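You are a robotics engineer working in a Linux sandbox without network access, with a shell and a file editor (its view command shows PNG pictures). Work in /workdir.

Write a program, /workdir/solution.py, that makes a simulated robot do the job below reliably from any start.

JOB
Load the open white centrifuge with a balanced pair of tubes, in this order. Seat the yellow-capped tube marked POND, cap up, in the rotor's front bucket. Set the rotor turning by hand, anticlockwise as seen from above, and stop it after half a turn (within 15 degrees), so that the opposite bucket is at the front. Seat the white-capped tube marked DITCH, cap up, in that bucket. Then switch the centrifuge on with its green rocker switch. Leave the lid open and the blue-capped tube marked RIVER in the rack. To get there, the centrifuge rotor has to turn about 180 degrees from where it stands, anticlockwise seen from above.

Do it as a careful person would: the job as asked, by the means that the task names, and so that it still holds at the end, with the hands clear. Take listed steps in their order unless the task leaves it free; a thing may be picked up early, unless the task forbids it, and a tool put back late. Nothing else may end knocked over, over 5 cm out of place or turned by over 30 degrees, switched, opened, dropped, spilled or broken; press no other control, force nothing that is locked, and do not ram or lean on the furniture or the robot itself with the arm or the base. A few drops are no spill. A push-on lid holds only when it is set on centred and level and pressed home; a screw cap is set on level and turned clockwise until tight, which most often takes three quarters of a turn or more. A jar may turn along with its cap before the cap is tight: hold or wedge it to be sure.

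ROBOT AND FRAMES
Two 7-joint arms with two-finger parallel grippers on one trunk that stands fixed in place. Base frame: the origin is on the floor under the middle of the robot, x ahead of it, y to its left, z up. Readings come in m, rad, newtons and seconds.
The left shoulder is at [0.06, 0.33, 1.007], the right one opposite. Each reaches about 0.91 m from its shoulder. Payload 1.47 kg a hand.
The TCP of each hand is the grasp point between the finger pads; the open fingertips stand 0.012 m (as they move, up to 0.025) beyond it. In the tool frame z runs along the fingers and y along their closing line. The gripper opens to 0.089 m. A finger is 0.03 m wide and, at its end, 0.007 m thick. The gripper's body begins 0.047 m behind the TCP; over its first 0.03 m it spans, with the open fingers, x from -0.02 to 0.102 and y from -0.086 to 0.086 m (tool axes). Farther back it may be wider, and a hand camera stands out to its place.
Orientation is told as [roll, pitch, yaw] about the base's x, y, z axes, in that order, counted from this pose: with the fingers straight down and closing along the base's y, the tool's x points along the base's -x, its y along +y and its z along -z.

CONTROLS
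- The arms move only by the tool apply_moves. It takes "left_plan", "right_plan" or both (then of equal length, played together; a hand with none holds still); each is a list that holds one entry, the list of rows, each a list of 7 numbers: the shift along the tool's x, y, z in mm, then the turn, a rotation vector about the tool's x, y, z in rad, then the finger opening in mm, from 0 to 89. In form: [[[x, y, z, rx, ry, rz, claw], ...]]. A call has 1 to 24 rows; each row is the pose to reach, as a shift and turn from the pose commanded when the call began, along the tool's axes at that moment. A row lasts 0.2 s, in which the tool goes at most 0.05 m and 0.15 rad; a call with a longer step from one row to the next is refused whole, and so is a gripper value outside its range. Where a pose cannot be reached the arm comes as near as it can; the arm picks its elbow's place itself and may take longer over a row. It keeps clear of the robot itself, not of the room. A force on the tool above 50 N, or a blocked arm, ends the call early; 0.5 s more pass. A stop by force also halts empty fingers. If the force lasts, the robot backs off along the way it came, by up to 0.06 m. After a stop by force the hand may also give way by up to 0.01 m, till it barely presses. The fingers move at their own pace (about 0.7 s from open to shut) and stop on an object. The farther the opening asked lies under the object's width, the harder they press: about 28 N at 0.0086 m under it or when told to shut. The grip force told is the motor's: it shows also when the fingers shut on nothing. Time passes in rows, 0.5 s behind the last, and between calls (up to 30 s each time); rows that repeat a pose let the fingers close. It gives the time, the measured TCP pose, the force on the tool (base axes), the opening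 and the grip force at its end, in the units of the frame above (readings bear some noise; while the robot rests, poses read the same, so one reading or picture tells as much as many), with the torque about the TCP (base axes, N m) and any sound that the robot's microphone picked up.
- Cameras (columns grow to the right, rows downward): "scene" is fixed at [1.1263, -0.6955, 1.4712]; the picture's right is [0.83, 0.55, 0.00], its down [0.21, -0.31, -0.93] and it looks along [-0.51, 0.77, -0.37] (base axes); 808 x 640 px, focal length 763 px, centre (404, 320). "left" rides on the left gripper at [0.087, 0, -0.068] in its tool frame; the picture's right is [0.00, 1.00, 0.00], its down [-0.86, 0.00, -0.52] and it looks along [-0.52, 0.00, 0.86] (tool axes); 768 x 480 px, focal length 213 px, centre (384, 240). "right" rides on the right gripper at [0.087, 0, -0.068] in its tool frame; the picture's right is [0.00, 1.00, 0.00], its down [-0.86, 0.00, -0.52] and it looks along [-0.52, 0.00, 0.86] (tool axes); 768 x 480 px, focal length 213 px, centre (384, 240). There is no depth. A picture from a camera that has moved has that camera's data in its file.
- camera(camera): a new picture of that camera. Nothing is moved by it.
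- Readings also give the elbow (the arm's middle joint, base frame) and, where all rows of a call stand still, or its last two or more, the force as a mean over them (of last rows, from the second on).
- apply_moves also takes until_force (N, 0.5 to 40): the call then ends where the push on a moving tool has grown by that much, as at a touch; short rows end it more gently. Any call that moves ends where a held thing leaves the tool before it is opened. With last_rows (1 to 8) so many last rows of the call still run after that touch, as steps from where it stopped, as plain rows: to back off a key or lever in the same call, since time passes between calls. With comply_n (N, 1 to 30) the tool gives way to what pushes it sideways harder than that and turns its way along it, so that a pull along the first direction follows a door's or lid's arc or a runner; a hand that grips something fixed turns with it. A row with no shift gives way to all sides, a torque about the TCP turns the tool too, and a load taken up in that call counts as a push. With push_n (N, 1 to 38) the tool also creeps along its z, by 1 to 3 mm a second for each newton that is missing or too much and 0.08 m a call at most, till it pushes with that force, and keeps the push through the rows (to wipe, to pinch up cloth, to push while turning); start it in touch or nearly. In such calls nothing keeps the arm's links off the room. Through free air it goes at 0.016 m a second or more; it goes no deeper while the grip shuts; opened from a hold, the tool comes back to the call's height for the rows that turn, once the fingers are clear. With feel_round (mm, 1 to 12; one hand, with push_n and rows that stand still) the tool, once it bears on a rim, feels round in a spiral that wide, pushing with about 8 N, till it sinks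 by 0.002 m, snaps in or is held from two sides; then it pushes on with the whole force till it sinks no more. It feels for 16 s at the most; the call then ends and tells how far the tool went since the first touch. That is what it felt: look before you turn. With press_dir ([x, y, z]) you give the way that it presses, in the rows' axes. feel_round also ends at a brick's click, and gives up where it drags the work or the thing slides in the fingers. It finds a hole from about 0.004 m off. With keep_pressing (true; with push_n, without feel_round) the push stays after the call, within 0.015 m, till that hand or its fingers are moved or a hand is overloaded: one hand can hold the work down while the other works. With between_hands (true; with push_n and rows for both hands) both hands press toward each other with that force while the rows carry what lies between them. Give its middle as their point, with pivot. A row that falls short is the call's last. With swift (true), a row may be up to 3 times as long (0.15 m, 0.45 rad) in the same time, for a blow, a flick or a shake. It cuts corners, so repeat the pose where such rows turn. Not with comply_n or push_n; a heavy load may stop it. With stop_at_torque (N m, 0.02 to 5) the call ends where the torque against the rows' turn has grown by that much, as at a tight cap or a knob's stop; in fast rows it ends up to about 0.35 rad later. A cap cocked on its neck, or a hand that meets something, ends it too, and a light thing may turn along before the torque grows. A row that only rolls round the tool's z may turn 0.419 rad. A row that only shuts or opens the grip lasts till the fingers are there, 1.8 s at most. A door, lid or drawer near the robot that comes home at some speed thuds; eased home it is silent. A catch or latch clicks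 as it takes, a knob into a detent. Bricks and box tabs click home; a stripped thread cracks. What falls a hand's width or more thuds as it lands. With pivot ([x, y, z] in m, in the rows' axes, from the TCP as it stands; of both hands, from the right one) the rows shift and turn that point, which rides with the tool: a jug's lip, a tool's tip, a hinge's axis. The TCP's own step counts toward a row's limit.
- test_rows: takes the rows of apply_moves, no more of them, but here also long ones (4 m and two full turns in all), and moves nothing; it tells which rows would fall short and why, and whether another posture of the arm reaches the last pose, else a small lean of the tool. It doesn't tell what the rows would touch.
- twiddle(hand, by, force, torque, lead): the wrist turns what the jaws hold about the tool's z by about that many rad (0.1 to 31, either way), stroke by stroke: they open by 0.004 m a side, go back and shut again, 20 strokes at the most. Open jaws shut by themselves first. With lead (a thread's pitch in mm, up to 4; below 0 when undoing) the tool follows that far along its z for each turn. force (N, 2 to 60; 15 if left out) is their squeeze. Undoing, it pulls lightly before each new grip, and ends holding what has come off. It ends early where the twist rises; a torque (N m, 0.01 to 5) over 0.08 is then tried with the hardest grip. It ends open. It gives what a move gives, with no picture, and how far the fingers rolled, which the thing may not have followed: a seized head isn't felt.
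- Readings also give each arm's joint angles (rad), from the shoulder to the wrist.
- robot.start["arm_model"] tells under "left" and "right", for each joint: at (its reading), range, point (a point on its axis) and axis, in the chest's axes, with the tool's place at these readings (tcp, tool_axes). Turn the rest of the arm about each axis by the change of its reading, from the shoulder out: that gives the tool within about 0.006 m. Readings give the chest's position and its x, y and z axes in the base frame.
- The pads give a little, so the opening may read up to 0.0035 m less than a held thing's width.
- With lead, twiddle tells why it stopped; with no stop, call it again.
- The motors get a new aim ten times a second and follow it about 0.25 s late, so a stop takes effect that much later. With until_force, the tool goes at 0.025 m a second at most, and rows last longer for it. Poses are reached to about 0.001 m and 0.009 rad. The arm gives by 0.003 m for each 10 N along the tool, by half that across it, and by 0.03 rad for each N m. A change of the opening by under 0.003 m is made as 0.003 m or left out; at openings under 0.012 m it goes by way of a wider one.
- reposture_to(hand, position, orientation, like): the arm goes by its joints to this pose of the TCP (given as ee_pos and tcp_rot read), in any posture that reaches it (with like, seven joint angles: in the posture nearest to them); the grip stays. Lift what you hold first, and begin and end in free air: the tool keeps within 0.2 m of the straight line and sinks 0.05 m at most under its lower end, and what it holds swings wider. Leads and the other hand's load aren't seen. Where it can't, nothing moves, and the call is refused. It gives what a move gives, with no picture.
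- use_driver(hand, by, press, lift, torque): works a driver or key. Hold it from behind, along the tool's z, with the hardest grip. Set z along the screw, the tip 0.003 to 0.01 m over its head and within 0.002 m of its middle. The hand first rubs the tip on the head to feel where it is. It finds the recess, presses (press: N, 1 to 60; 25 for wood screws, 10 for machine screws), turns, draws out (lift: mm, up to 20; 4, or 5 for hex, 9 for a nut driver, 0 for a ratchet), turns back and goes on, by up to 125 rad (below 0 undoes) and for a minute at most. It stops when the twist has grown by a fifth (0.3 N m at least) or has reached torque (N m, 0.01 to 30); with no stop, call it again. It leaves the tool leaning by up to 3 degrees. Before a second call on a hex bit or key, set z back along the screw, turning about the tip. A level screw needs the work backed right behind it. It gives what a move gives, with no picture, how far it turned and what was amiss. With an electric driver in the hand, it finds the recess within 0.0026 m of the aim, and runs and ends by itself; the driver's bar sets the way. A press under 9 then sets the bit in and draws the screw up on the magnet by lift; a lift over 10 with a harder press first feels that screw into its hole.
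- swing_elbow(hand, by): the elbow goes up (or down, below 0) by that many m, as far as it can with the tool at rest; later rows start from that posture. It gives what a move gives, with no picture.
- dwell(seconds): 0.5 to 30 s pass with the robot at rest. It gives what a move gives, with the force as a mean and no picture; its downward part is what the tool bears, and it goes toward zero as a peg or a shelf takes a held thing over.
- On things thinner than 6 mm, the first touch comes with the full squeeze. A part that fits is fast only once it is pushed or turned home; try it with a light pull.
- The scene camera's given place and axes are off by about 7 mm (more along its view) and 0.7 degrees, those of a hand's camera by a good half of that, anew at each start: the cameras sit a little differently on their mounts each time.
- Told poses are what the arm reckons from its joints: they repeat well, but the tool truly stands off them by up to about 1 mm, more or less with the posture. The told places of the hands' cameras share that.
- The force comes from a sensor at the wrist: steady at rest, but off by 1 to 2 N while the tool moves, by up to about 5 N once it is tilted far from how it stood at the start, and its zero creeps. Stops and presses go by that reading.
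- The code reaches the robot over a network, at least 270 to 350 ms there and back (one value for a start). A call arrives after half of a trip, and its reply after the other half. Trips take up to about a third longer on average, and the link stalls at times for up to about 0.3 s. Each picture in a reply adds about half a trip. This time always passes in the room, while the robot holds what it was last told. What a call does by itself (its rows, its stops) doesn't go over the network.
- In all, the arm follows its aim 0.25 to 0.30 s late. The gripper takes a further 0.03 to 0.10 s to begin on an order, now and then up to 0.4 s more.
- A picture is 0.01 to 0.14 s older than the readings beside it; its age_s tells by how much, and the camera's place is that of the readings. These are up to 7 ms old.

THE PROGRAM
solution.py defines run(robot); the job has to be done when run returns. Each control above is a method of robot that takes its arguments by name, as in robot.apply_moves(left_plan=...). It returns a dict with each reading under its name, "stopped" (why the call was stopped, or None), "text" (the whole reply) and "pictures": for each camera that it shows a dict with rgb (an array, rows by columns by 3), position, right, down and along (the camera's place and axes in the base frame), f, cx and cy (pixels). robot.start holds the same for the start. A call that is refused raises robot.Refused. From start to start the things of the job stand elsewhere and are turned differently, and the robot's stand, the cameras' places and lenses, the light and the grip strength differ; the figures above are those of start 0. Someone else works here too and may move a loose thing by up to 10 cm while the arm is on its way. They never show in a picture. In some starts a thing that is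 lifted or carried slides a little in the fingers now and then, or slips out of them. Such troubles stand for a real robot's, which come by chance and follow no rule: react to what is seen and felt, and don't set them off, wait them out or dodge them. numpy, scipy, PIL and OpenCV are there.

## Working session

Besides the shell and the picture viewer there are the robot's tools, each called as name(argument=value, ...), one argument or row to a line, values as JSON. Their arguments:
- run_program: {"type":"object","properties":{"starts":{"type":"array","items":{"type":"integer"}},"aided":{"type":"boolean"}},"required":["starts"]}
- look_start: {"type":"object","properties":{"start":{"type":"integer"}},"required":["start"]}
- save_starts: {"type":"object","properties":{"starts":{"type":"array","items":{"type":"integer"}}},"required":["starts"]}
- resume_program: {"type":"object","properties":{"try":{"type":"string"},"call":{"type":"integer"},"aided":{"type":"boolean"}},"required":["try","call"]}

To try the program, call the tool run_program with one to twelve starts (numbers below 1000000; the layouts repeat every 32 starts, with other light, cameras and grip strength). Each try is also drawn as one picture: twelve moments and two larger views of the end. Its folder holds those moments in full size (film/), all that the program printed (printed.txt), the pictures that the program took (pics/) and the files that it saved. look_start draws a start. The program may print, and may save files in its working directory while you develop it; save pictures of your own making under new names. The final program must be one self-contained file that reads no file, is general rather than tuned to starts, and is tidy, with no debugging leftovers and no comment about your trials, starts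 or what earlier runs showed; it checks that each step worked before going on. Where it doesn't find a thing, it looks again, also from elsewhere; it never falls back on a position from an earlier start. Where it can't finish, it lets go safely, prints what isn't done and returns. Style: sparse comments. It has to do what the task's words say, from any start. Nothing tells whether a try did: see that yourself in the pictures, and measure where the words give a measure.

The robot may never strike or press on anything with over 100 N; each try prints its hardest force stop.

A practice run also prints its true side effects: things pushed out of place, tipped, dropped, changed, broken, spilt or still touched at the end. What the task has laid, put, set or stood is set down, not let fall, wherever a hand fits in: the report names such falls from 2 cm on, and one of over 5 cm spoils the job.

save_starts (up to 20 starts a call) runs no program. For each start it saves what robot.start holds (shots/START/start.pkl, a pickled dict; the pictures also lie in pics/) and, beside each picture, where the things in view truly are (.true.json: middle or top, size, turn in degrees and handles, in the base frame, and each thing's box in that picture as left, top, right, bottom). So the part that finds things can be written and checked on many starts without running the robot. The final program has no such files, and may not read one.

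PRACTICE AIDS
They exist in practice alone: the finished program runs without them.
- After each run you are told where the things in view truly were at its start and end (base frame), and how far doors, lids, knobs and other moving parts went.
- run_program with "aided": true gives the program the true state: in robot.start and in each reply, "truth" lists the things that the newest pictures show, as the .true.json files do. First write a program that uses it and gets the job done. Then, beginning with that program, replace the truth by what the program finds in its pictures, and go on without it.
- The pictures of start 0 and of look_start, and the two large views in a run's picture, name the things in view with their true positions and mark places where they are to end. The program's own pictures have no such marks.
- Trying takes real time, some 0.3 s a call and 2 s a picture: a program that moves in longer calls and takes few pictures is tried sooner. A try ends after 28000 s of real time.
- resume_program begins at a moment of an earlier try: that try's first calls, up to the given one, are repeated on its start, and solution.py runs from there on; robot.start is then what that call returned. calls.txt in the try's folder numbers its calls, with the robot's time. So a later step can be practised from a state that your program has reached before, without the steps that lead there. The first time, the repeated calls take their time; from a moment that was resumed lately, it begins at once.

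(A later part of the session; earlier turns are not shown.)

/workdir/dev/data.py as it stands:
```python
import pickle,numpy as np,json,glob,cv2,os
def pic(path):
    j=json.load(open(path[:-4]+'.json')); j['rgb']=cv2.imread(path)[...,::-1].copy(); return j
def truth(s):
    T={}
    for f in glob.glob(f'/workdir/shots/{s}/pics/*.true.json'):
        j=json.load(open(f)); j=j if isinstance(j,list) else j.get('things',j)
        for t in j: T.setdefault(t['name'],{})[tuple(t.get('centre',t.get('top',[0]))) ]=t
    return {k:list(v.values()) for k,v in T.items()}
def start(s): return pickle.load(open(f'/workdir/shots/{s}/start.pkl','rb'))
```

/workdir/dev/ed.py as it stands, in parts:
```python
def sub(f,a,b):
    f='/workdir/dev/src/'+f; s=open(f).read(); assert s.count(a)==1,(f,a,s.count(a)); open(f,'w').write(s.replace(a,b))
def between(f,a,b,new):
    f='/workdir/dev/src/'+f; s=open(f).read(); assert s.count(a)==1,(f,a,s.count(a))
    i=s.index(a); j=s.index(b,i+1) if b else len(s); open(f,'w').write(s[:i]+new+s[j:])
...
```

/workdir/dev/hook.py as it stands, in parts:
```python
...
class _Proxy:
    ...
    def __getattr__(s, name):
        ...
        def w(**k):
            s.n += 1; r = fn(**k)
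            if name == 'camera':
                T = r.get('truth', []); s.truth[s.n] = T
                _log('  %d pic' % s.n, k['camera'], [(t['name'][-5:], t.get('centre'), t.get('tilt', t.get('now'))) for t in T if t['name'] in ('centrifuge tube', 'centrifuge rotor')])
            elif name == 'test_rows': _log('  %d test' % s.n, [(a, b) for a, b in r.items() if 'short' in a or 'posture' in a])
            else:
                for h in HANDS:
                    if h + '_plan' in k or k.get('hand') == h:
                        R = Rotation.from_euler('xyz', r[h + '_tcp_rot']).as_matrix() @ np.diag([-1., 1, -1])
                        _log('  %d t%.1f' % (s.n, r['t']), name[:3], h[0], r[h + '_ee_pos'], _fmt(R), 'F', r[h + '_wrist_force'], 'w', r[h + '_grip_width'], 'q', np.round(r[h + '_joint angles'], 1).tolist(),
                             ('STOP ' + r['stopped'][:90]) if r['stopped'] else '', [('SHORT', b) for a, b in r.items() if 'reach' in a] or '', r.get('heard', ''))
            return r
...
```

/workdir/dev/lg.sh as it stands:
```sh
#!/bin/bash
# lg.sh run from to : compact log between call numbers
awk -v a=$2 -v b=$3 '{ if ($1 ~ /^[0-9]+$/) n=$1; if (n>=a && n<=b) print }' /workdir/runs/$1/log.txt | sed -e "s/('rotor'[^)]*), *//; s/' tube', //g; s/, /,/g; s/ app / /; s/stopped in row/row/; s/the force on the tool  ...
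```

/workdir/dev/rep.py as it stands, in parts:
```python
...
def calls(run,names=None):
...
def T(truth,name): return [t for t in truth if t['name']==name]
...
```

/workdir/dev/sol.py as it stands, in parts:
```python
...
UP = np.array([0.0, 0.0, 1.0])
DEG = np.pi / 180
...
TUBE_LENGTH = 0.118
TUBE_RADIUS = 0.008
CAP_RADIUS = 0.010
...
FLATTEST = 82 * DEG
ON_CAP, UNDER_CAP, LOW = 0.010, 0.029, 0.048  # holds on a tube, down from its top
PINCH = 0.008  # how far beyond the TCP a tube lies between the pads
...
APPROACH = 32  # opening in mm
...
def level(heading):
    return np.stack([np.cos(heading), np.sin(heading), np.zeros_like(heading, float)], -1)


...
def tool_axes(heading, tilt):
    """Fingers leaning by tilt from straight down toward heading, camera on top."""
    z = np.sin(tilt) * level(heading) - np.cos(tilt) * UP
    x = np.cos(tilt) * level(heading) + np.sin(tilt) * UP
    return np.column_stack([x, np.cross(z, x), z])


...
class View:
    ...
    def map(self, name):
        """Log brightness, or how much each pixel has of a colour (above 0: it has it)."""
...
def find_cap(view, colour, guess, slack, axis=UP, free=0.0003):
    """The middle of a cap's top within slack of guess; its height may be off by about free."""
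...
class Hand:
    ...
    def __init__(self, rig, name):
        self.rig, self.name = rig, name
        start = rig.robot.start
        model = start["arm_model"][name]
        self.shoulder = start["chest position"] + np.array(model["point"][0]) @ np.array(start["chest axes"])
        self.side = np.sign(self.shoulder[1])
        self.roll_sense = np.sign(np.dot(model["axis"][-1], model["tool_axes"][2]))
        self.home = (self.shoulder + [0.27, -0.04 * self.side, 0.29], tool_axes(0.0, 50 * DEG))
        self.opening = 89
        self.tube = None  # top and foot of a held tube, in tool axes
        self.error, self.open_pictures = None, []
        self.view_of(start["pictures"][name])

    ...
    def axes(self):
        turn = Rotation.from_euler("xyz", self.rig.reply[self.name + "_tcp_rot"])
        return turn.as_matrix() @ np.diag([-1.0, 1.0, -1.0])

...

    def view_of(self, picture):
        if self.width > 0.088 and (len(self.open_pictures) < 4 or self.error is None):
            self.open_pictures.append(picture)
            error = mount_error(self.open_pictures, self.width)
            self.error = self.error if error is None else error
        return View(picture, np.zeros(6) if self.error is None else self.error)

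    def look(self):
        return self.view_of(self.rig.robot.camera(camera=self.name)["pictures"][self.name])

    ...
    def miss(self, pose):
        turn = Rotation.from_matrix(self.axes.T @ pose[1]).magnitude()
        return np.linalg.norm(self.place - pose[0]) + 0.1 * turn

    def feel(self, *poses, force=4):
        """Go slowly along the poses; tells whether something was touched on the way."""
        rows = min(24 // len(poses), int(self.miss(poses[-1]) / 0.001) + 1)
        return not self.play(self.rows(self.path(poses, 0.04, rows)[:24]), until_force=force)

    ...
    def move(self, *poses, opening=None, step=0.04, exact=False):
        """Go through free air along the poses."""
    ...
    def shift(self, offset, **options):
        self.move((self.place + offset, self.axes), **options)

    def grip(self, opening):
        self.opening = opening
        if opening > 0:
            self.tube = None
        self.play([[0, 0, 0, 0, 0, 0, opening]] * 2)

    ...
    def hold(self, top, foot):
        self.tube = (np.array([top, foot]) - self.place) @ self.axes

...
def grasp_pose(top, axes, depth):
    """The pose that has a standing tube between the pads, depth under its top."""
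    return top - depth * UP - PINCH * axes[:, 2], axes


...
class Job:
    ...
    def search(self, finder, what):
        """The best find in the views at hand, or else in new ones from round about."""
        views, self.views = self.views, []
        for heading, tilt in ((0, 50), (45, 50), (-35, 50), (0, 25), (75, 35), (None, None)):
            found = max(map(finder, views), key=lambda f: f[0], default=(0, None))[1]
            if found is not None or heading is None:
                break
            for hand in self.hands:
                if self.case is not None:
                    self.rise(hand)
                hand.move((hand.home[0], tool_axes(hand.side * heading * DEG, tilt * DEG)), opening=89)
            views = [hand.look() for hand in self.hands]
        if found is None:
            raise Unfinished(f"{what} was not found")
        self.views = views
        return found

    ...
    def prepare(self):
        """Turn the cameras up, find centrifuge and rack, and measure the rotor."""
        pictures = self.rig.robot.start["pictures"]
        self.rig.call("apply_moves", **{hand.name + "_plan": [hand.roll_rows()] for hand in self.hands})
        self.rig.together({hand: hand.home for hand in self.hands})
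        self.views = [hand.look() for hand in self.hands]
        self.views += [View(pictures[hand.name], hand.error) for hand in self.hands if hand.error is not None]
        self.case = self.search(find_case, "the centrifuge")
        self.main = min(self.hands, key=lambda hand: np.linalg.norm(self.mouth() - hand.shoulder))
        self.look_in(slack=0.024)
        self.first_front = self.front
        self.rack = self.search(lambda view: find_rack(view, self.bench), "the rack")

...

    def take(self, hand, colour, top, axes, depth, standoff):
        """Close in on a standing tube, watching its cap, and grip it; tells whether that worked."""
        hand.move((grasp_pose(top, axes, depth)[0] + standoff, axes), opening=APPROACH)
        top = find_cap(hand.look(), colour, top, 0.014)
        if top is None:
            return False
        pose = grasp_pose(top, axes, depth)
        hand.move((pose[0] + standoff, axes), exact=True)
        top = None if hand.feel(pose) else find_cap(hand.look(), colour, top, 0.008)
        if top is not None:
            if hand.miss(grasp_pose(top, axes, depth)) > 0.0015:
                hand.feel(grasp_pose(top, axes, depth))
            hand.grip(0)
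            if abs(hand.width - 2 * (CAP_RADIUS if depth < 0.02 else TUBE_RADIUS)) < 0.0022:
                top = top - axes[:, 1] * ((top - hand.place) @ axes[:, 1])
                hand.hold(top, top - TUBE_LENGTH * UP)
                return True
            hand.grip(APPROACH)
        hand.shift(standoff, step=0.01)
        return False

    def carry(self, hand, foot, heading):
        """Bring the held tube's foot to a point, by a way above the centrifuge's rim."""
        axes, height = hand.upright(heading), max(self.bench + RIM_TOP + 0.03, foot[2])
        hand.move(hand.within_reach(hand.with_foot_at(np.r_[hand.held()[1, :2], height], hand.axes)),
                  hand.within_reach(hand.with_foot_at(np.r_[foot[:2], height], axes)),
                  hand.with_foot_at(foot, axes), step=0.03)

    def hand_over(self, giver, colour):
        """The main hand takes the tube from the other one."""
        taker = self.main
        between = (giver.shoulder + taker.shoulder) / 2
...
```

View /tmp/m1.png

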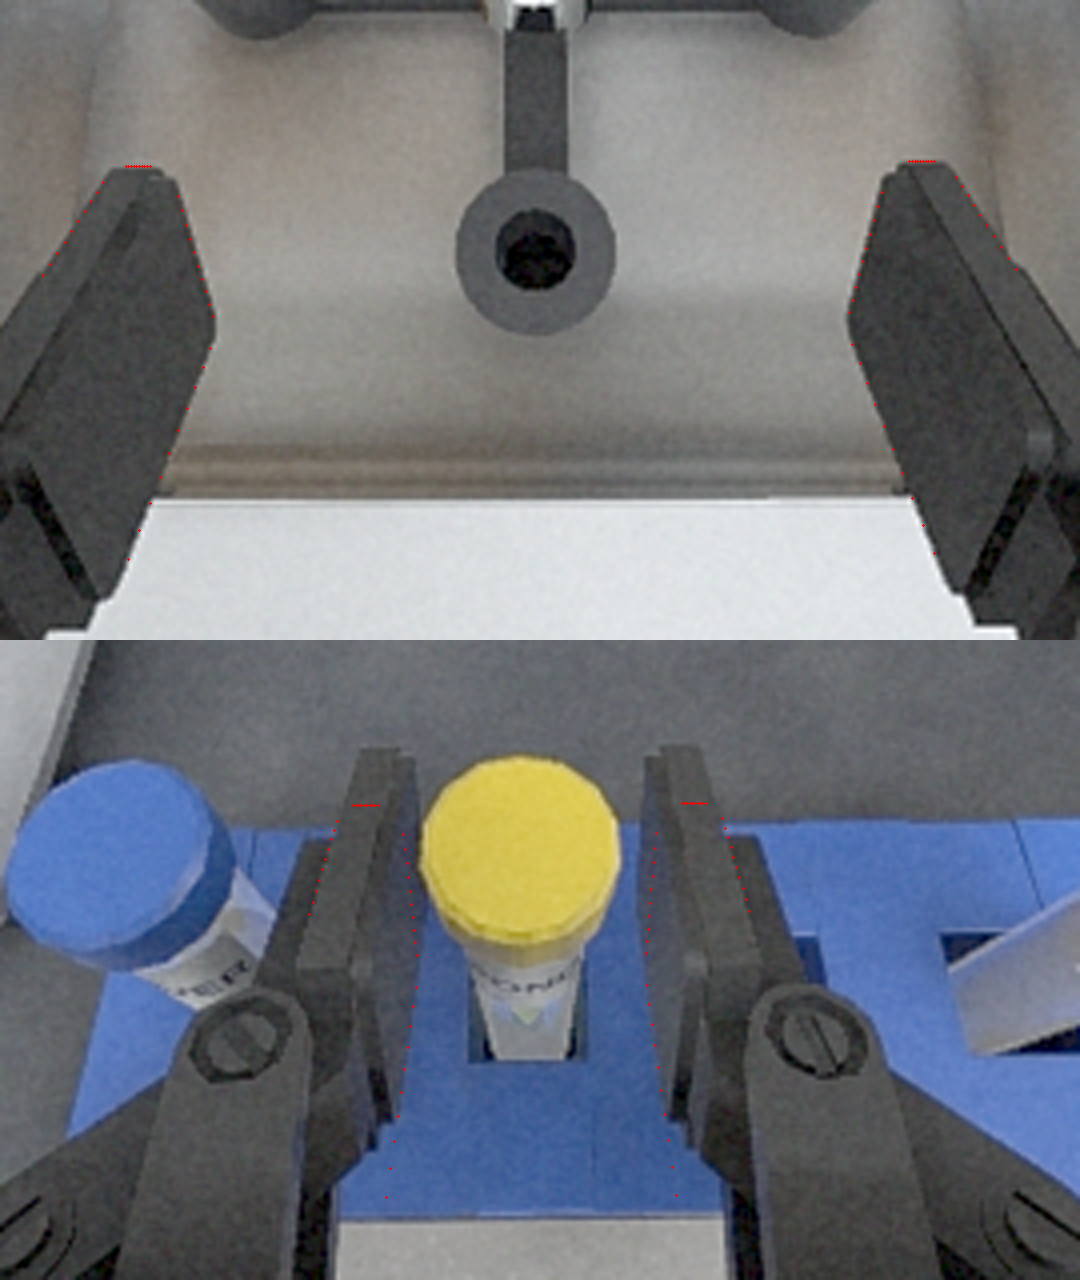

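```bash
cd /workdir/dev; cat > t_z.py <<'E'
from rep import *
import sys,re
np.set_printoptions(precision=1,suppress=True,linewidth=170)
for run in sorted(glob.glob('../runs/'+sys.argv[1])):
    o=[]; L=open(run+'/log.txt').read()
    for name,v,a,k,t in calls(run,['find_cap']):
        if len(a)==3 and a[2]==0.008 and np.linalg.norm(v.place-a[1])<.11 and len(o)<2:
            r0=find_cap(v,*a,**k); r=find_cap(v,*a,free=.005)
            if r is None or r0 is None: continue
            c=min((np.array(x['centre'])+.059*UP for x in T(t,'centrifuge tube')),key=lambda c:np.linalg.norm(c-r))
            w=re.findall(r'\n  (?:%d|%d) t.* w (\S+)'%(v.n+1,v.n+2),L)
            o.append('%d%s: %s free %s w%s'%(v.n,a[0][0],1000*(r0-c),1000*(r-c),min(w)))
    print(run[8:],*o)
E
python3 t_z.py '02[1]_*';python3 t_z.py '018_*'
```

```text
021_start10 15y: [ 2.8 -0.5  1.7] free [ 2.9 -0.5  1.5] w0.0192 27y: [ 2.9 -1.1  1.7] free [ 2.9 -1.2  1.7] w0.0196
021_start11 14y: [ 0.9 -0.6 -1.3] free [ 0.6 -0.6 -0.7] w0.0155 59w: [ 0.6 -0.6 -0.8] free [ 0.3 -0.6 -0.1] w0.0155
021_start13 14y: [-0.6  0.4 -0.9] free [-0.3  0.4 -1.4] w0.0156 59w: [-0.4  0.3 -0.6] free [-0.4  0.3 -0.5] w0.0156
021_start14 14y: [ 1.4  1.2 -2.7] free [ 1.2  1.2 -2.2] w0.0156 59w: [ 1.2  1.3 -1.4] free [ 1.   1.4 -0.9] w0.0156
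021_start17 15y: [ 0.1  0.3 -0.4] free [ 0.2  0.3 -0.4] w0.0155 62w: [-0.2  0.4  0.6] free [-0.5  0.5  1.4] w0.0155
021_start18 14y: [ 0.1  0.9 -1.7] free [-0.   0.9 -1.4] w0.0155
021_start19 14y: [ 1.9 -1.1 -1.4] free [ 1.7 -1.1 -1. ] w0.0156 59w: [ 1.4 -1.3 -0.4] free [ 1.2 -1.3  0.1] w0.0156
021_start2 15y: [ 2.2 -0.4 -1.6] free [ 1.9 -0.4 -1. ] w0.0157 63w: [ 2.2 -0.6 -1.2] free [ 1.9 -0.6 -0.5] w0.0157
021_start20 14y: [ 1.7 -0.  -1.5] free [ 1.5 -0.  -0.9] w0.0156 62w: [ 1.4 -0.5 -0.9] free [ 1.1 -0.4 -0.3] w0.0156
021_start21 14y: [ 0.3 -0.8  0.2] free [ 0.5 -0.8 -0.2] w0.0156 62w: [ 0.  -0.9  0.5] free [ 0.2 -1.   0.1] w0.0156
021_start5 14y: [ 0.8 -1.   0.2] free [ 0.6 -0.9 -0.1] w0.0161 59w: [-1.   0.1  0.9] free [-1.1 -0.1  0.5] w0.0156
021_start8 15y: [ 1.5  0.1 -1.2] free [ 1.4  0.1 -1.1] w0.0156 62w: [ 0.4 -0.1  0.2] free [ 0.3 -0.1  0.4] w0.0156
018_start15 15y: [-0.4  0.6 -0.6] free [-0.5  0.6 -0.5] w0.0156 85w: [-0.1  0.6 -0.1] free [-0.2  0.6  0.2] w0.0156
018_start16 16y: [ 0.  -0.5 -0. ] free [-0.1 -0.5  0.2] w0.0157 28y: [ 0.4  0.2 -0.8] free [ 0.6 -0.9 -3.7] w0.0199
018_start6 14y: [ 0.4 -1.1  0.4] free [ 0.3 -1.2  0.7] w0.0155 60w: [ 0.4 -1.1  0.3] free [ 0.3 -1.1  0.4] w0.0155
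018_start7 14y: [-0.  -0.1 -0. ] free [-0.2 -0.4  0.8] w0.0155 60w: [0.5 0.5 1.2] free [0.2 0.2 2.3] w0.0155
```

```bash
cd /workdir/dev; cat crop.py; python3 crop.py 021_start10:15 021_start13:14 021_start14:14 018_start7:14 021_start21:14 021_start2:15; grep -h mount_error ../runs/021_start{13,14,21,2}/log.txt | tail -n 100 | awk '{print $4,$5,$6,$7,$8,$9}' | uniq | head -30
```

```text
"""crop.py RUN:n ... : zoomed, gamma-lifted crops round the grasp point"""
import sys,glob,cv2,numpy as np
from rep import files
ims=[]
for a in sys.argv[1:]:
    run,n=a.split(':'); F=files(glob.glob('/workdir/runs/'+run)[0])[2]
    im=cv2.imread(F[int(n)])[130:370,264:504]
    im=cv2.resize(im,None,fx=2,fy=2,interpolation=cv2.INTER_CUBIC)
    cv2.putText(im,a,(4,16),0,.5,(0,0,255),1); ims.append(im)
while len(ims)%3: ims.append(ims[0]*0)
cv2.imwrite('/tmp/m1.png',np.vstack([np.hstack(ims[i:i+3]) for i in range(0,len(ims),3)]))
[-0.0026, 0.0017, 0.0026, -0.0, 0.0005, 0.0054]
None 0.17s    
[-0.0025, 0.001, 0.0032, 0.0, 0.0009, 0.0068]
None 0.19s    
[-0.0025, 0.001, 0.0032, 0.0001, 0.0009, 0.0069]
[-0.0024, 0.001, 0.0032, 0.0002, 0.0005, 0.0076]
[-0.0008, -0.0083, 0.0068, 0.0001, 0.0015, 0.0025]
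[-0.0014, -0.0012, -0.0016, 0.0004, -0.0002, -0.0021]
[-0.0007, -0.0082, 0.0068, 0.0002, 0.0005, 0.0022]
[-0.0013, -0.0013, -0.0016, 0.0003, -0.0002, -0.0009]
[-0.0007, -0.0082, 0.0068, 0.0005, 0.0006, 0.0024]
[-0.0006, -0.0082, 0.0068, 0.0005, 0.0006, 0.0039]
[0.0016, 0.0024, -0.0018, 0.0002, 0.0006, -0.0003]
[-0.0009, -0.0031, -0.0047, 0.0002, 0.0008, 0.0012]
[0.0016, 0.0025, -0.0017, 0.0002, 0.0005, -0.0004]
[-0.0007, -0.0032, -0.0047, 0.0001, 0.0007, 0.0036]
[0.0017, 0.0024, -0.0017, 0.0003, 0.0004, 0.0003]
[0.0017, 0.0024, -0.0016, 0.0004, 0.0004, 0.0019]
[0.0032, -0.0027, -0.0019, 0.0001, 0.001, 0.0009]
[0.0028, -0.0013, -0.0086, 0.0, 0.0006, 0.0017]
[0.0033, -0.0027, -0.0019, 0.0, 0.0006, 0.0009]
[0.0028, -0.0014, -0.0088, -0.0, 0.0003, 0.0023]
[0.0033, -0.0027, -0.0018, 0.0001, 0.0005, 0.0009]
[0.0033, -0.0027, -0.0018, 0.0001, 0.0006, 0.0007]
```

View /tmp/m1.png

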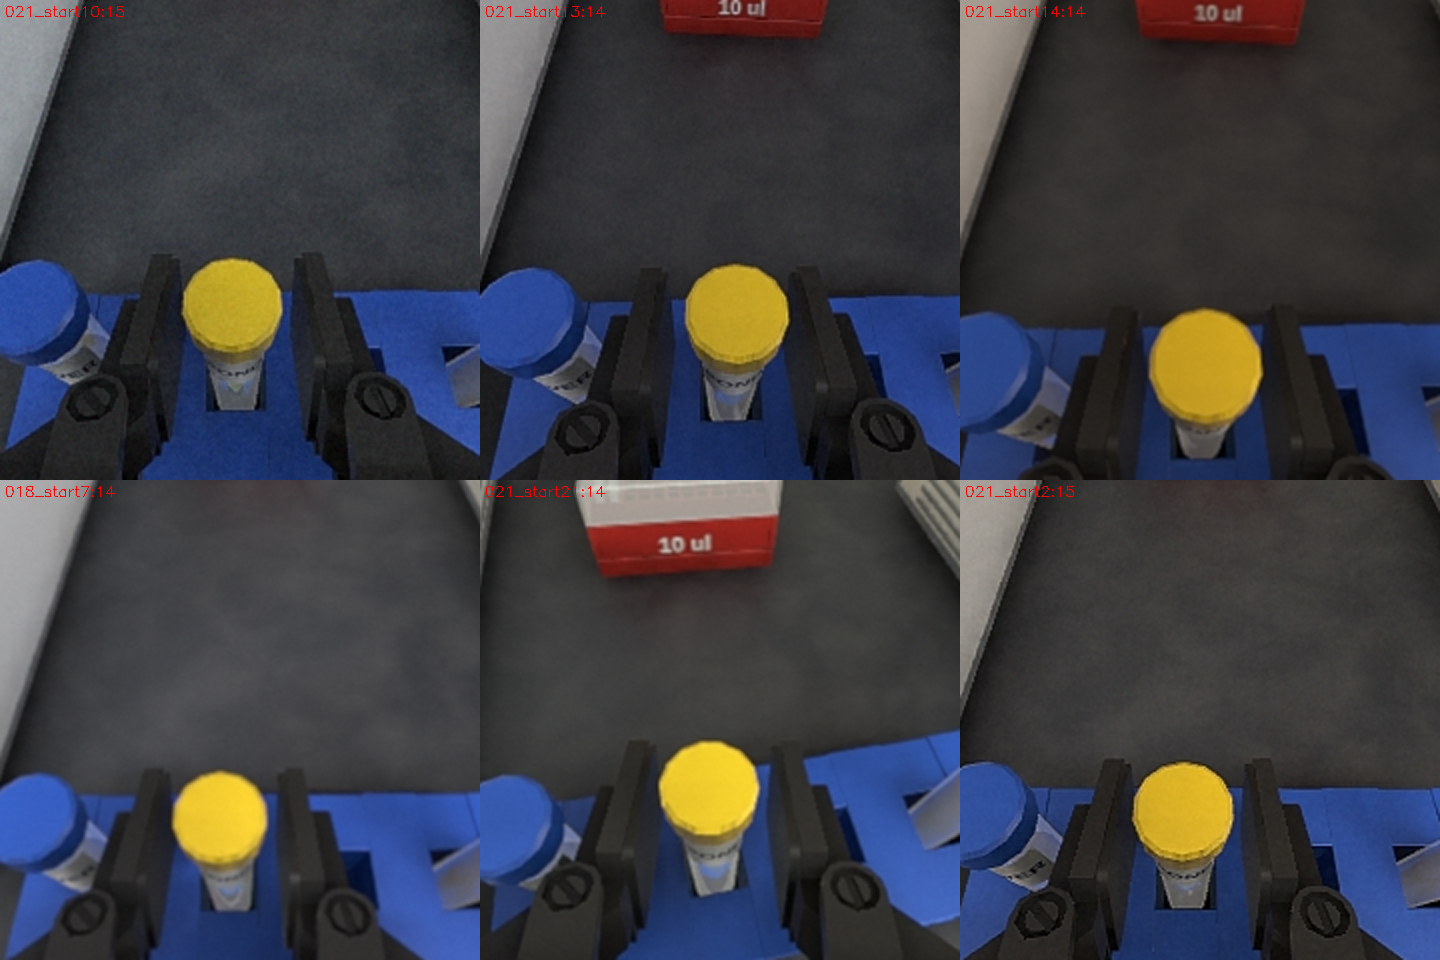

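```bash
cd /workdir/dev; grep -n "blocked" ../runs/021_start5/log.txt ../runs/016_start5/log.txt | cut -c1-260; ./lg.sh 021_start5 0 10 150; ./lg.sh 021_start5 78 200 170 | tail -8; ./lg.sh 021_start18 52 70 230 | tail -12; ls ../runs/021_start5; tail -5 ../runs/021_start5/calls.txt | cut -c1-300
```

```text
../runs/021_start5/log.txt:6:  2 t6.3 app l [0.332, 0.2857, 1.2964] R(h-0 t49) F [0.3, 0.2, 0.0] w 0.0888 q [0.9, -1.1, -0.1, 2.2, -0.7, 1.4, 0.7] STOP stopped in row 9 (left hand): the arm was blocked (upper arm on something outside); the co  
../runs/021_start5/log.txt:7:  2 t6.3 app r [0.328, -0.2898, 1.2969] R(h0 t49) F [0.3, -0.2, 0.1] w 0.0888 q [-0.4, -1.2, 0.2, 2.2, 0.3, 1.2, -0.2] STOP stopped in row 9 (left hand): the arm was blocked (upper arm on something outside); the co  
../runs/016_start5/log.txt:6:  2 t6.3 app l [0.3314, 0.2861, 1.2969] R(h-1 t49) F [0.1, -0.2, -0.1] w 0.0888 q [0.9, -1.1, -0.1, 2.2, -0.7, 1.4, 0.7] STOP stopped in row 9 (left hand): the arm was blocked (upper arm on something outside); the co  
../runs/016_start5/log.txt:7:  2 t6.3 app r [0.3283, -0.289, 1.2968] R(h0 t49) F [0.4, -0.3, 0.0] w 0.0888 q [-0.3, -1.2, 0.2, 2.2, 0.3, 1.2, -0.2] STOP stopped in row 9 (left hand): the arm was blocked (upper arm on something outside); the co  
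 mount_error () -> [0.0069,-0.0003,0.0016,-0.0,0.0002,0.0089]
 mount_error () -> [-0.0013,0.0023,0.0077,-0.0003,0.0007,0.0022]
> prepare ()
 1 t3.3 l [0.3182,-0.0433,1.2098] R(h0 t0) F [-0.3,-0.1,0.1] w 0.0888 q [0.9,0.0,0.1,1.3,0.0,1.8,1.0] 
 1 t3.3 r [0.1778,-0.2663,1.3285] R(h-0 t0) F [-0.1,0.0,-0.1] w 0.0888 q [-0.3,-0.7,0.2,1.4,0.2,2.4,-0.0] 
 2 t6.3 l [0.332,0.2857,1.2964] R(h-0 t49) F [0.3,0.2,0.0] w 0.0888 q [0.9,-1.1,-0.1,2.2,-0.7,1.4,0.7] STOP row 9 (left hand): the arm was blocked (up
 2 t6.3 r [0.328,-0.2898,1.2969] R(h0 t49) F [0.3,-0.2,0.1] w 0.0888 q [-0.4,-1.2,0.2,2.2,0.3,1.2,-0.2] STOP row 9 (left hand): the arm was blocked (u
 3 pic left [([0.323,-0.406,0.973],0),([0.264,-0.466,0.973],0),([0.353,-0.377,0.973],0)]
 mount_error () -> [0.0069,-0.0003,0.0016,-0.0,0.0002,0.0083]
 4 pic right [([0.323,-0.406,0.973],0),([0.264,-0.466,0.973],0),([0.353,-0.377,0.973],0)]
 mount_error () -> [-0.0011,0.0023,0.0078,-0.0002,0.0002,0.0042]
 find_case () -> (61.4802,Frame([ 0.7909 -0.4027 0.9016] -44.8))
 find_case () -> (56.9288,Frame([ 0.7878 -0.4032 0.9084] -44.6))
 find_case () -> (22.2085,Frame([ 0.7886 -0.4038 0.9035] -43.7))
 find_case () -> (40.8300,Frame([ 0.7835 -0.4051 0.9054] -45.0))
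 5 t10.9 r [0.6952,-0.3072,1.2148] R(h-45 t50) F [0.5,0.3,0.1] w 0.0888 q [-1.9,-0.6,1.6,1.4,0.1,1.0,0.8] 
 6 pic right [([0.323,-0.406,0.973],0),([0.264,-0.466,0.973],0),([0.353,-0.377,0.973],0)]
 mount_error () -> [-0.0012,0.0024,0.0078,0.0,0.0004,0.0044]
 find_rotor () -> (Frame([ 0.7851 -0.4038 0.911 ] -44.8),-0.0014)
 find_rack () -> (0.4036,Frame([ 0.3115 -0.4096 0.911 ] 46.0))
 find_rack () -> (0.6373,Frame([ 0.3092 -0.4197 0.911 ] 45.3))
 find_rack () -> (0.7625,Frame([ 0.3056 -0.4214 0.911 ] 45.4))
 find_rack () -> (0.7778,Frame([ 0.3026 -0.4199 0.911 ] 45.9))
> seat (yellow)
 7 t15.9 r [0.2565,-0.4017,1.2013] R(h-21 t40) F [0.3,0.0,0.1] w 0.0888 q [-0.5,-1.4,0.0,2.5,0.1,1.4,-0.1] 
 8 pic right [([0.323,-0.406,0.973],0),([0.264,-0.466,0.973],0),([0.353,-0.377,0.973],0)]
 mount_error () -> [-0.0012,0.0024,0.0078,0.0,0.0003,0.0048]
 find_rack () -> (0.9722,Frame([ 0.3085 -0.422 0.911 ] 45.2))
 find_cap (yellow) -> [0.3227,-0.4071,1.033]
 find_cap (white) -> [0.2637,-0.4662,1.033]
 find_tubes () -> {yellow: [0.3227,-0.4071,1.033],white: [0.2637,-0.4662,1.033],blue: [0.3529,-0.3773,1.033]}
> plan_grasp ([0.3227,-0.4071,1.033],([0.2637,-0.4662,1.033],[0.3529,-0.3773,1.033]))
< plan_grasp (right,R(h-35 t30),0.0390,False)
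 9 t18.2 r [0.3206,-0.4049,1.2012] R(h-35 t30) F [0.3,-0.1,0.1] w 0.0319 q [-0.7,-1.0,0.2,2.3,0.1,1.4,0.1] 
> take (right,yellow,[0.3227,-0.4071,1.033],R(h-35 t30),0.0390,[0.0,0.0,0.074])
 10 t19.9 r [0.3193,-0.4056,1.0742] R(h-35 t30) F [0.2,0.1,-0.1] w 0.0319 q [-0.6,-1.3,0.3,2.7,0.2,1.1,0.1] 
 81 t184.4 r [0.4672,-0.3185,0.9961] R(h-45 t55) F [-6.6,3.4,5.9] w 0.0 q [-0.7,-0.9,1.0,2.7,-0.1,0.4,1.2] click
 82 t185.7 r [0.4504,-0.3028,1.0254] R(h-45 t55) F [0.4,0.1,0.0] w 0.0 q [-0.6,-1.0,1.0,2.7,-0.1,0.6,1.1] 
 83 t187.0 r [0.4166,-0.2696,1.088] R(h-45 t55) F [1.2,0.3,-0.1] w 0.0 q [-0.5,-1.1,0.8,2.6,-0.1,0.8,1.1] 
 84 pic right [([0.863,-0.478,1.079],0),([0.708,-0.326,1.079],0),([0.353,-0.377,0.973],0)]
 display_lit () -> True
> withdraw ()
 85 t189.0 r [0.4167,-0.2692,1.2009] R(h-45 t55) F [0.7,0.3,-0.1] w 0.0 q [-0.5,-1.0,0.7,2.3,-0.1,1.0,0.9] 
 86 t191.3 r [0.3304,-0.2898,1.2967] R(h0 t50) F [0.6,0.2,-0.3] w 0.0888 q [0.1,-1.1,0.1,2.2,-0.0,1.1,0.1] 
 find_cap (yellow) -> None
 find_cap (yellow) -> None
 find_cap (white) -> [0.5886,-0.2031,1.0301]
 find_tubes () -> {white: [0.5886,-0.2031,1.0301],blue: [0.5884,-0.0747,1.0301]}
> plan_grasp ([0.5886,-0.2031,1.0301],([0.5884,-0.0747,1.0301]))
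< plan_grasp (left,R(h-1 t64),0.0290,False)
 55 t126.3 l [0.5775,-0.1969,1.1979] R(h-1 t64) F [1.1,-1.1,0.3] w 0.0324 q [0.6,0.6,0.7,1.1,-1.4,1.2,1.4] 
> take (left,white,[0.5886,-0.2031,1.0301],R(h-1 t64),0.0290,[0.0,0.0,0.064])
 56 t127.6 l [0.5774,-0.1968,1.1952] R(h-1 t64) F [1.0,-0.8,0.0] w 0.0324 q [0.6,0.6,0.7,1.1,-1.4,1.2,1.4] [('SHORT','row 1 (row 1: the arm would meet the other arm; short by 0.03 m and 0.0 rad)')] 
 57 t128.7 l [0.5773,-0.1969,1.1951] R(h-1 t64) F [1.1,-0.8,0.0] w 0.0324 q [0.6,0.6,0.7,1.1,-1.4,1.2,1.4] [('SHORT','row 1 (row 1: the arm would meet the other arm; short by 0.018 m and 0.0 rad)')] 
> withdraw ()
 58 t132.4 l [0.3289,0.2894,1.2969] R(h0 t50) F [0.9,-1.0,-0.3] w 0.0889 q [0.5,-1.1,-0.0,2.2,-0.4,1.2,0.4] 
calls.txt
film
film.png
log.txt
pics
printed.txt
rec.pkl
solution.py
82 185.7 s apply_moves
83 187.0 s apply_moves
84 187.3 s camera
85 189.0 s apply_moves
86 191.3 s apply_moves
```

```bash
cd /workdir/dev; python3 - <<'E'
import pickle,numpy as np
np.set_printoptions(precision=3,suppress=True,linewidth=170)
st=pickle.load(open('../shots/5/start.pkl','rb'))
for h in('left','right'):
    m=st['arm_model'][h]
    for k in m: print(h,k,np.array(m[k]).round(3).tolist())
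E
```

```text
left at [0.901, 0.041, 0.068, 1.283, -0.003, 1.817, -2.172]
left range [[-3.054, 3.054], [-2.025, 2.059], [-3.054, 3.054], [-0.052, 3.159], [-3.054, 3.054], [-1.658, 3.107], [-3.054, 3.054]]
left point [[0.06, 0.33, 0.0], [0.06, 0.33, 0.0], [0.068, 0.321, 0.293], [0.097, 0.277, 0.291], [0.275, 0.019, 0.449], [0.275, 0.019, 0.449], [0.318, -0.043, 0.352]]
left axis [[0.0, 0.0, -1.0], [0.784, 0.621, 0.0], [-0.026, 0.032, -0.999], [0.824, 0.566, -0.003], [-0.55, 0.799, -0.244], [0.824, 0.567, 0.0], [-0.0, 0.0, 1.0]]Traceback (most recent call last):
  File "<stdin>", line 6, in <module>
numpy._core._exceptions._UFuncOutputCastingError: Cannot cast ufunc 'multiply' output from dtype('float64') to dtype('bool') with casting rule 'same_kind'
```

```bash
cd /workdir/dev; ./lg.sh 021_start8 62 90 140 | grep -v mount_err | cut -c1-150
```

```text
 62 pic right [([0.95,0.218,1.079],0),([0.777,-0.193,0.973],0),([0.777,-0.067,0.973],0)]
 find_cap (white) -> [0.7774,-0.1931,1.0322]
 63 t140.4 r [0.7702,-0.1927,0.9883] R(h-1 t64) F [-0.2,-0.5,-0.1] w 0.032 q [0.1,0.5,0.1,1.7,-2.1,0.2,2.1] 
 64 t142.0 r [0.7702,-0.1926,0.9883] R(h-1 t64) F [-0.3,-0.4,0.0] w 0.0156 q [0.1,0.5,0.1,1.7,-2.1,0.2,2.1] 
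< take True
 65 t143.8 r [0.7697,-0.1924,1.0578] R(h-1 t64) F [-0.1,-0.3,-0.2] w 0.0156 q [0.1,0.4,0.0,1.7,-1.6,0.1,1.7] 
> hand_over (right,white)
 66 t148.1 r [0.5555,-0.0452,1.213] R(h68 t64) F [-0.3,0.2,0.4] w 0.0156 q [-0.5,-0.2,0.7,1.9,1.3,1.0,-1.5] 
 67 pic right [([0.95,0.218,1.079],0),([0.558,-0.039,1.197],0),([0.777,-0.067,0.973],0)]
 find_cap (white) -> [0.5572,-0.0383,1.2579]
 find_foot () -> None
 68 t149.8 r [0.557,-0.0458,1.2116] R(h67 t64) F [-0.1,-0.1,0.0] w 0.0156 q [-0.5,-0.2,0.7,1.9,1.3,1.0,-1.5] 
 69 t153.8 l [0.5402,0.0367,1.256] R(h-76 t64) F [0.4,1.2,1.7] w 0.032 q [2.2,-1.1,-1.1,1.8,-0.6,0.8,-0.4] 
> take (left,white,[0.559,-0.0392,1.2566],R(h-76 t64),0.0040,[-0.0082,0.034,-0.0])
 70 t155.6 l [0.5495,0.0023,1.2547] R(h-76 t64) F [-0.1,0.9,1.7] w 0.032 q [2.3,-1.1,-1.1,1.8,-0.7,0.8,-0.3] 
 71 pic left [([0.95,0.218,1.079],0),([0.56,-0.039,1.196],0),([0.777,-0.067,0.973],0)]
 find_cap (white) -> [0.5602,-0.0378,1.2565]
 72 t157.8 l [0.5504,0.0017,1.2563] R(h-76 t64) F [0.0,1.1,1.7] w 0.032 q [2.3,-1.1,-1.1,1.7,-0.7,0.8,-0.3] 
 73 t158.8 l [0.5505,0.0033,1.2562] R(h-76 t64) F [0.1,0.8,1.5] w 0.032 q [2.3,-1.1,-1.1,1.7,-0.7,0.8,-0.3] 
 74 t164.4 l [0.5587,-0.03,1.2566] R(h-76 t64) F [0.0,1.0,1.6] w 0.032 q [2.4,-1.0,-1.2,1.7,-0.7,0.8,-0.3] 
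 75 pic left [([0.95,0.218,1.079],0),([0.559,-0.039,1.196],0),([0.777,-0.067,0.973],0)]
 find_cap (white) -> None
 76 t166.7 l [0.5505,0.004,1.2558] R(h-77 t64) F [0.2,0.9,1.6] w 0.032 q [2.3,-1.1,-1.1,1.7,-0.7,0.8,-0.4] 
< take False
 77 t168.1 l [0.5503,0.0038,1.2559] R(h-77 t64) F [0.2,0.8,1.5] w 0.0399 q [2.3,-1.1,-1.1,1.7,-0.7,0.8,-0.4] 
 78 t169.9 l [0.5315,0.0815,1.256] R(h-77 t64) F [0.1,0.5,1.5] w 0.0399 q [2.1,-1.2,-1.0,1.9,-0.6,0.9,-0.4] 
 79 pic right [([0.95,0.218,1.079],0),([0.559,-0.039,1.196],0),([0.777,-0.067,0.973],0)]
 find_cap (white) -> [0.5594,-0.0391,1.2558]
 find_foot () -> None
 80 t171.6 r [0.556,-0.0461,1.2119] R(h67 t64) F [-0.3,0.2,-0.3] w 0.0156 q [-0.5,-0.2,0.7,1.9,1.3,1.0,-1.5] 
 81 t173.3 l [0.54,0.0357,1.2559] R(h-76 t64) F [0.5,1.2,1.7] w 0.032 q [2.2,-1.1,-1.1,1.8,-0.7,0.8,-0.4] 
> take (left,white,[0.5584,-0.0393,1.2567],R(h-76 t64),0.0040,[-0.0082,0.034,-0.0])
 82 t174.5 l [0.5484,0.0012,1.2562] R(h-77 t64) F [-0.1,1.1,1.6] w 0.032 q [2.3,-1.1,-1.1,1.8,-0.7,0.8,-0.3] 
 83 pic left [([0.95,0.218,1.079],0),([0.559,-0.04,1.197],0),([0.777,-0.067,0.973],0)]
 find_cap (white) -> [0.5593,-0.0384,1.2567]
 84 t176.0 l [0.55,0.0034,1.2565] R(h-76 t64) F [0.3,1.0,1.7] w 0.032 q [2.3,-1.1,-1.1,1.7,-0.7,0.8,-0.4] 
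 85 t181.6 l [0.5579,-0.0317,1.2567] R(h-76 t64) F [0.4,1.4,2.0] w 0.0316 q [2.4,-1.0,-1.2,1.7,-0.7,0.8,-0.3] 
 86 pic left [([0.95,0.218,1.079],0),([0.559,-0.04,1.197],0),([0.777,-0.067,0.973],0)]
 find_cap (white) -> [0.5607,-0.0416,1.2509]
 87 t184.1 l [0.5579,-0.0323,1.2553] R(h-76 t64) F [0.4,1.9,3.8] w 0.0316 q [2.4,-1.0,-1.2,1.7,-0.7,0.7,-0.3] STOP row 6 (left hand): until
 88 t185.7 l [0.5579,-0.0325,1.255] R(h-76 t64) F [-0.4,1.1,1.7] w 0.0201 q [2.4,-1.0,-1.2,1.7,-0.7,0.7,-0.3] 
< take True
 89 t187.1 r [0.5566,-0.0465,1.2112] R(h67 t64) F [0.0,0.2,0.2] w 0.032 q [-0.5,-0.2,0.7,1.9,1.3,1.0,-1.5] 
 90 t188.5 r [0.5564,-0.0479,1.1756] R(h68 t64) F [-0.2,0.1,0.4] w 0.032 q [-0.5,-0.2,0.7,2.0,1.3,1.0,-1.6] 
```

```bash
cd /workdir/dev; python3 crop.py 021_start8:67 021_start8:71 021_start8:75 021_start8:86 018_start16:28 018_start16:25 2>&1 | tail -1; grep -n " pic " ../runs/018_start16/log.txt | cut -c1-20 | head -14 | tr '\n' ' '
```

```text
8:  3 pic left [(' t 10:  4 pic right [(' 17:  6 pic left [('  26:  8 pic left [('  38:  12 pic right [( 43:  16 pic right [( 51:  21 pic right [( 58:  25 pic left [(' 62:  28 pic left [(' 77:  40 pic left [(' 90:  49 pic left [(' 106:  58 pic left [( 123:  67 pic left [( 141:  76 pic left [( 
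```

View /tmp/m1.png

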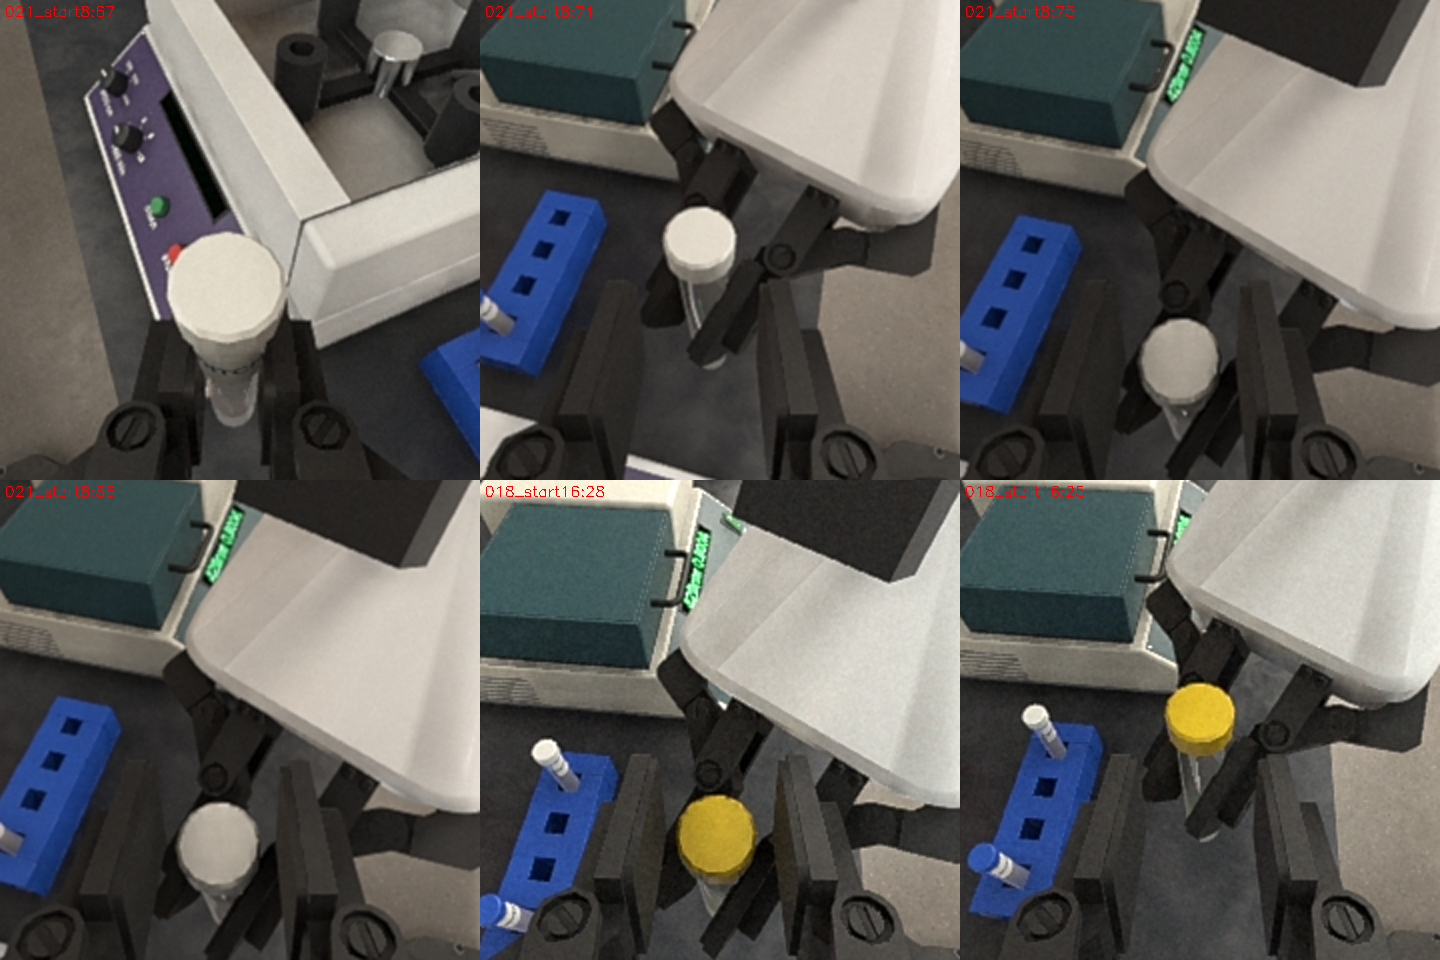

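```bash
cd /workdir/dev; cat ed.py; cp -r src src_v021; python3 - <<'E'
from ed import *
sub(D,'''        self.home = (self.shoulder + [0.27, -0.04 * self.side, 0.29], tool_axes(0.0, 50 * DEG))
''','''        self.home = self.station(40, 35)
''')
sub(D,'''    def view_of(self, picture):''','''    def station(self, outward, tilt):
        """A high pose with the elbow about upright, turned outward and leaning by these degrees."""
        heading = self.side * outward * DEG
        return self.shoulder + 0.38 * level(heading) + 0.36 * UP, tool_axes(heading, tilt * DEG)

    def view_of(self, picture):''')
sub(J,'''        for heading, tilt in ((0, 50), (45, 50), (-35, 50), (0, 25), (75, 35), (None, None)):
            found = max(map(finder, views), key=lambda f: f[0], default=(0, None))[1]
            if found is not None or heading is None:
                break
''','''        for lookout in ((0, 40), (-25, 45), (40, 45), (0, 15), (75, 35), None):
            found = max(map(finder, views), key=lambda f: f[0], default=(0, None))[1]
            if found is not None or lookout is None:
                break
''')
sub(J,'''                hand.move((hand.home[0], tool_axes(hand.side * heading * DEG, tilt * DEG)), opening=89)
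''','''                hand.move(hand.station(*lookout), opening=89)
''')
sub(J,'''{hand: hand.home for hand in self.hands}''','''{hand: hand.station(0, 40) for hand in self.hands}''')
between(J,'''    def take(self''','''    def carry(self''','''    def take(self, hand, colour, top, axes, depth, standoff):
        """Close in on a standing tube, watching its cap, and grip it; tells whether that worked."""
        hand.move((grasp_pose(top, axes, depth)[0] + standoff, axes), opening=APPROACH)
        top = find_cap(hand.look(), colour, top, 0.014)
        if top is None:
            return False
        pose, on_cap = grasp_pose(top, axes, depth), depth <= ON_CAP
        hand.move((pose[0] + standoff, axes), exact=True)
        if hand.feel(pose):
            top = None
        elif not on_cap:
            top = find_cap(hand.look(), colour, top, 0.008)
        # Pads that should lie under the cap but read its width are set lower.
        for lower in (0.0, 0.002, 0.004):
            if top is None:
                break
            if lower or hand.miss(grasp_pose(top, axes, depth)) > 0.0015:
                hand.feel(grasp_pose(top, axes, depth + lower))
            hand.grip(0)
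            width = hand.width
            if abs(width - 2 * (CAP_RADIUS if on_cap else TUBE_RADIUS)) < 0.0018:
                top = top - axes[:, 1] * ((top - hand.place) @ axes[:, 1])
                hand.hold(top, top - TUBE_LENGTH * UP)
                return True
            hand.grip(APPROACH)
            if on_cap or width < 2 * TUBE_RADIUS:
                break
        hand.shift(standoff, step=0.01)
        return False

''')
sub(A,"0.010, 0.029, 0.048","0.010, 0.030, 0.048")
sub('hook.py',"""'q', np.round(r[h + '_joint angles'], 1).tolist(),""","""'q', np.round(r[h + '_joint angles'], 1).tolist(), 'e', np.round(r[h + '_elbow'], 2).tolist(),""")
E
./build.sh ../hook.py; cat build.sh
```

```text
def sub(f,a,b):
    f='/workdir/dev/src/'+f; s=open(f).read(); assert s.count(a)==1,(f,a,s.count(a)); open(f,'w').write(s.replace(a,b))
def between(f,a,b,new):
    f='/workdir/dev/src/'+f; s=open(f).read(); assert s.count(a)==1,(f,a,s.count(a))
    i=s.index(a); j=s.index(b,i+1) if b else len(s); open(f,'w').write(s[:i]+new+s[j:])
A,B,C,D,J='a_base.py','b_view.py','c_find.py','d_hand.py','e_job.py'
#!/bin/bash
# joins the parts; with "dev" appends the logging hooks
cd /workdir/dev/src
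python - "$@" <<'P'
import glob,sys
parts=[open(f).read().rstrip('\n') for f in sorted(glob.glob('[a-y]_*.py'))]
txt='\n\n\n'.join(parts)+'\n'
open('../sol.py','w').write(txt)
if len(sys.argv)>1:
    if sys.argv[1]!='final': txt+='\n\n'+open(sys.argv[1]).read()
    open('/workdir/solution.py','w').write(txt)
PTraceback (most recent call last):
  File "<stdin>", line 56, in <module>
  File "/workdir/dev/ed.py", line 2, in sub
    f='/workdir/dev/src/'+f; s=open(f).read(); assert s.count(a)==1,(f,a,s.count(a)); open(f,'w').write(s.replace(a,b))
                               ~~~~^^^
FileNotFoundError: [Errno 2] No such file or directory: '/workdir/dev/src/hook.py'
```

```bash
cd /workdir/dev; python3 - <<'E'
from ed import *
sub('../hook.py',"""'q', np.round(r[h + '_joint angles'], 1).tolist(),""","""'q', np.round(r[h + '_joint angles'], 1).tolist(), 'e', np.round(r[h + '_elbow'], 2).tolist(),""")
E
./build.sh ../hook.py; python3 -c "import ast;ast.parse(open('/workdir/solution.py').read())"; grep -n "station\|lower in" /workdir/solution.py
```

```text
510:        self.home = self.station(40, 35)
533:    def station(self, outward, tilt):
737:                hand.move(hand.station(*lookout), opening=89)
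784:        self.rig.together({hand: hand.station(0, 40) for hand in self.hands})
859:        for lower in (0.0, 0.002, 0.004):
```

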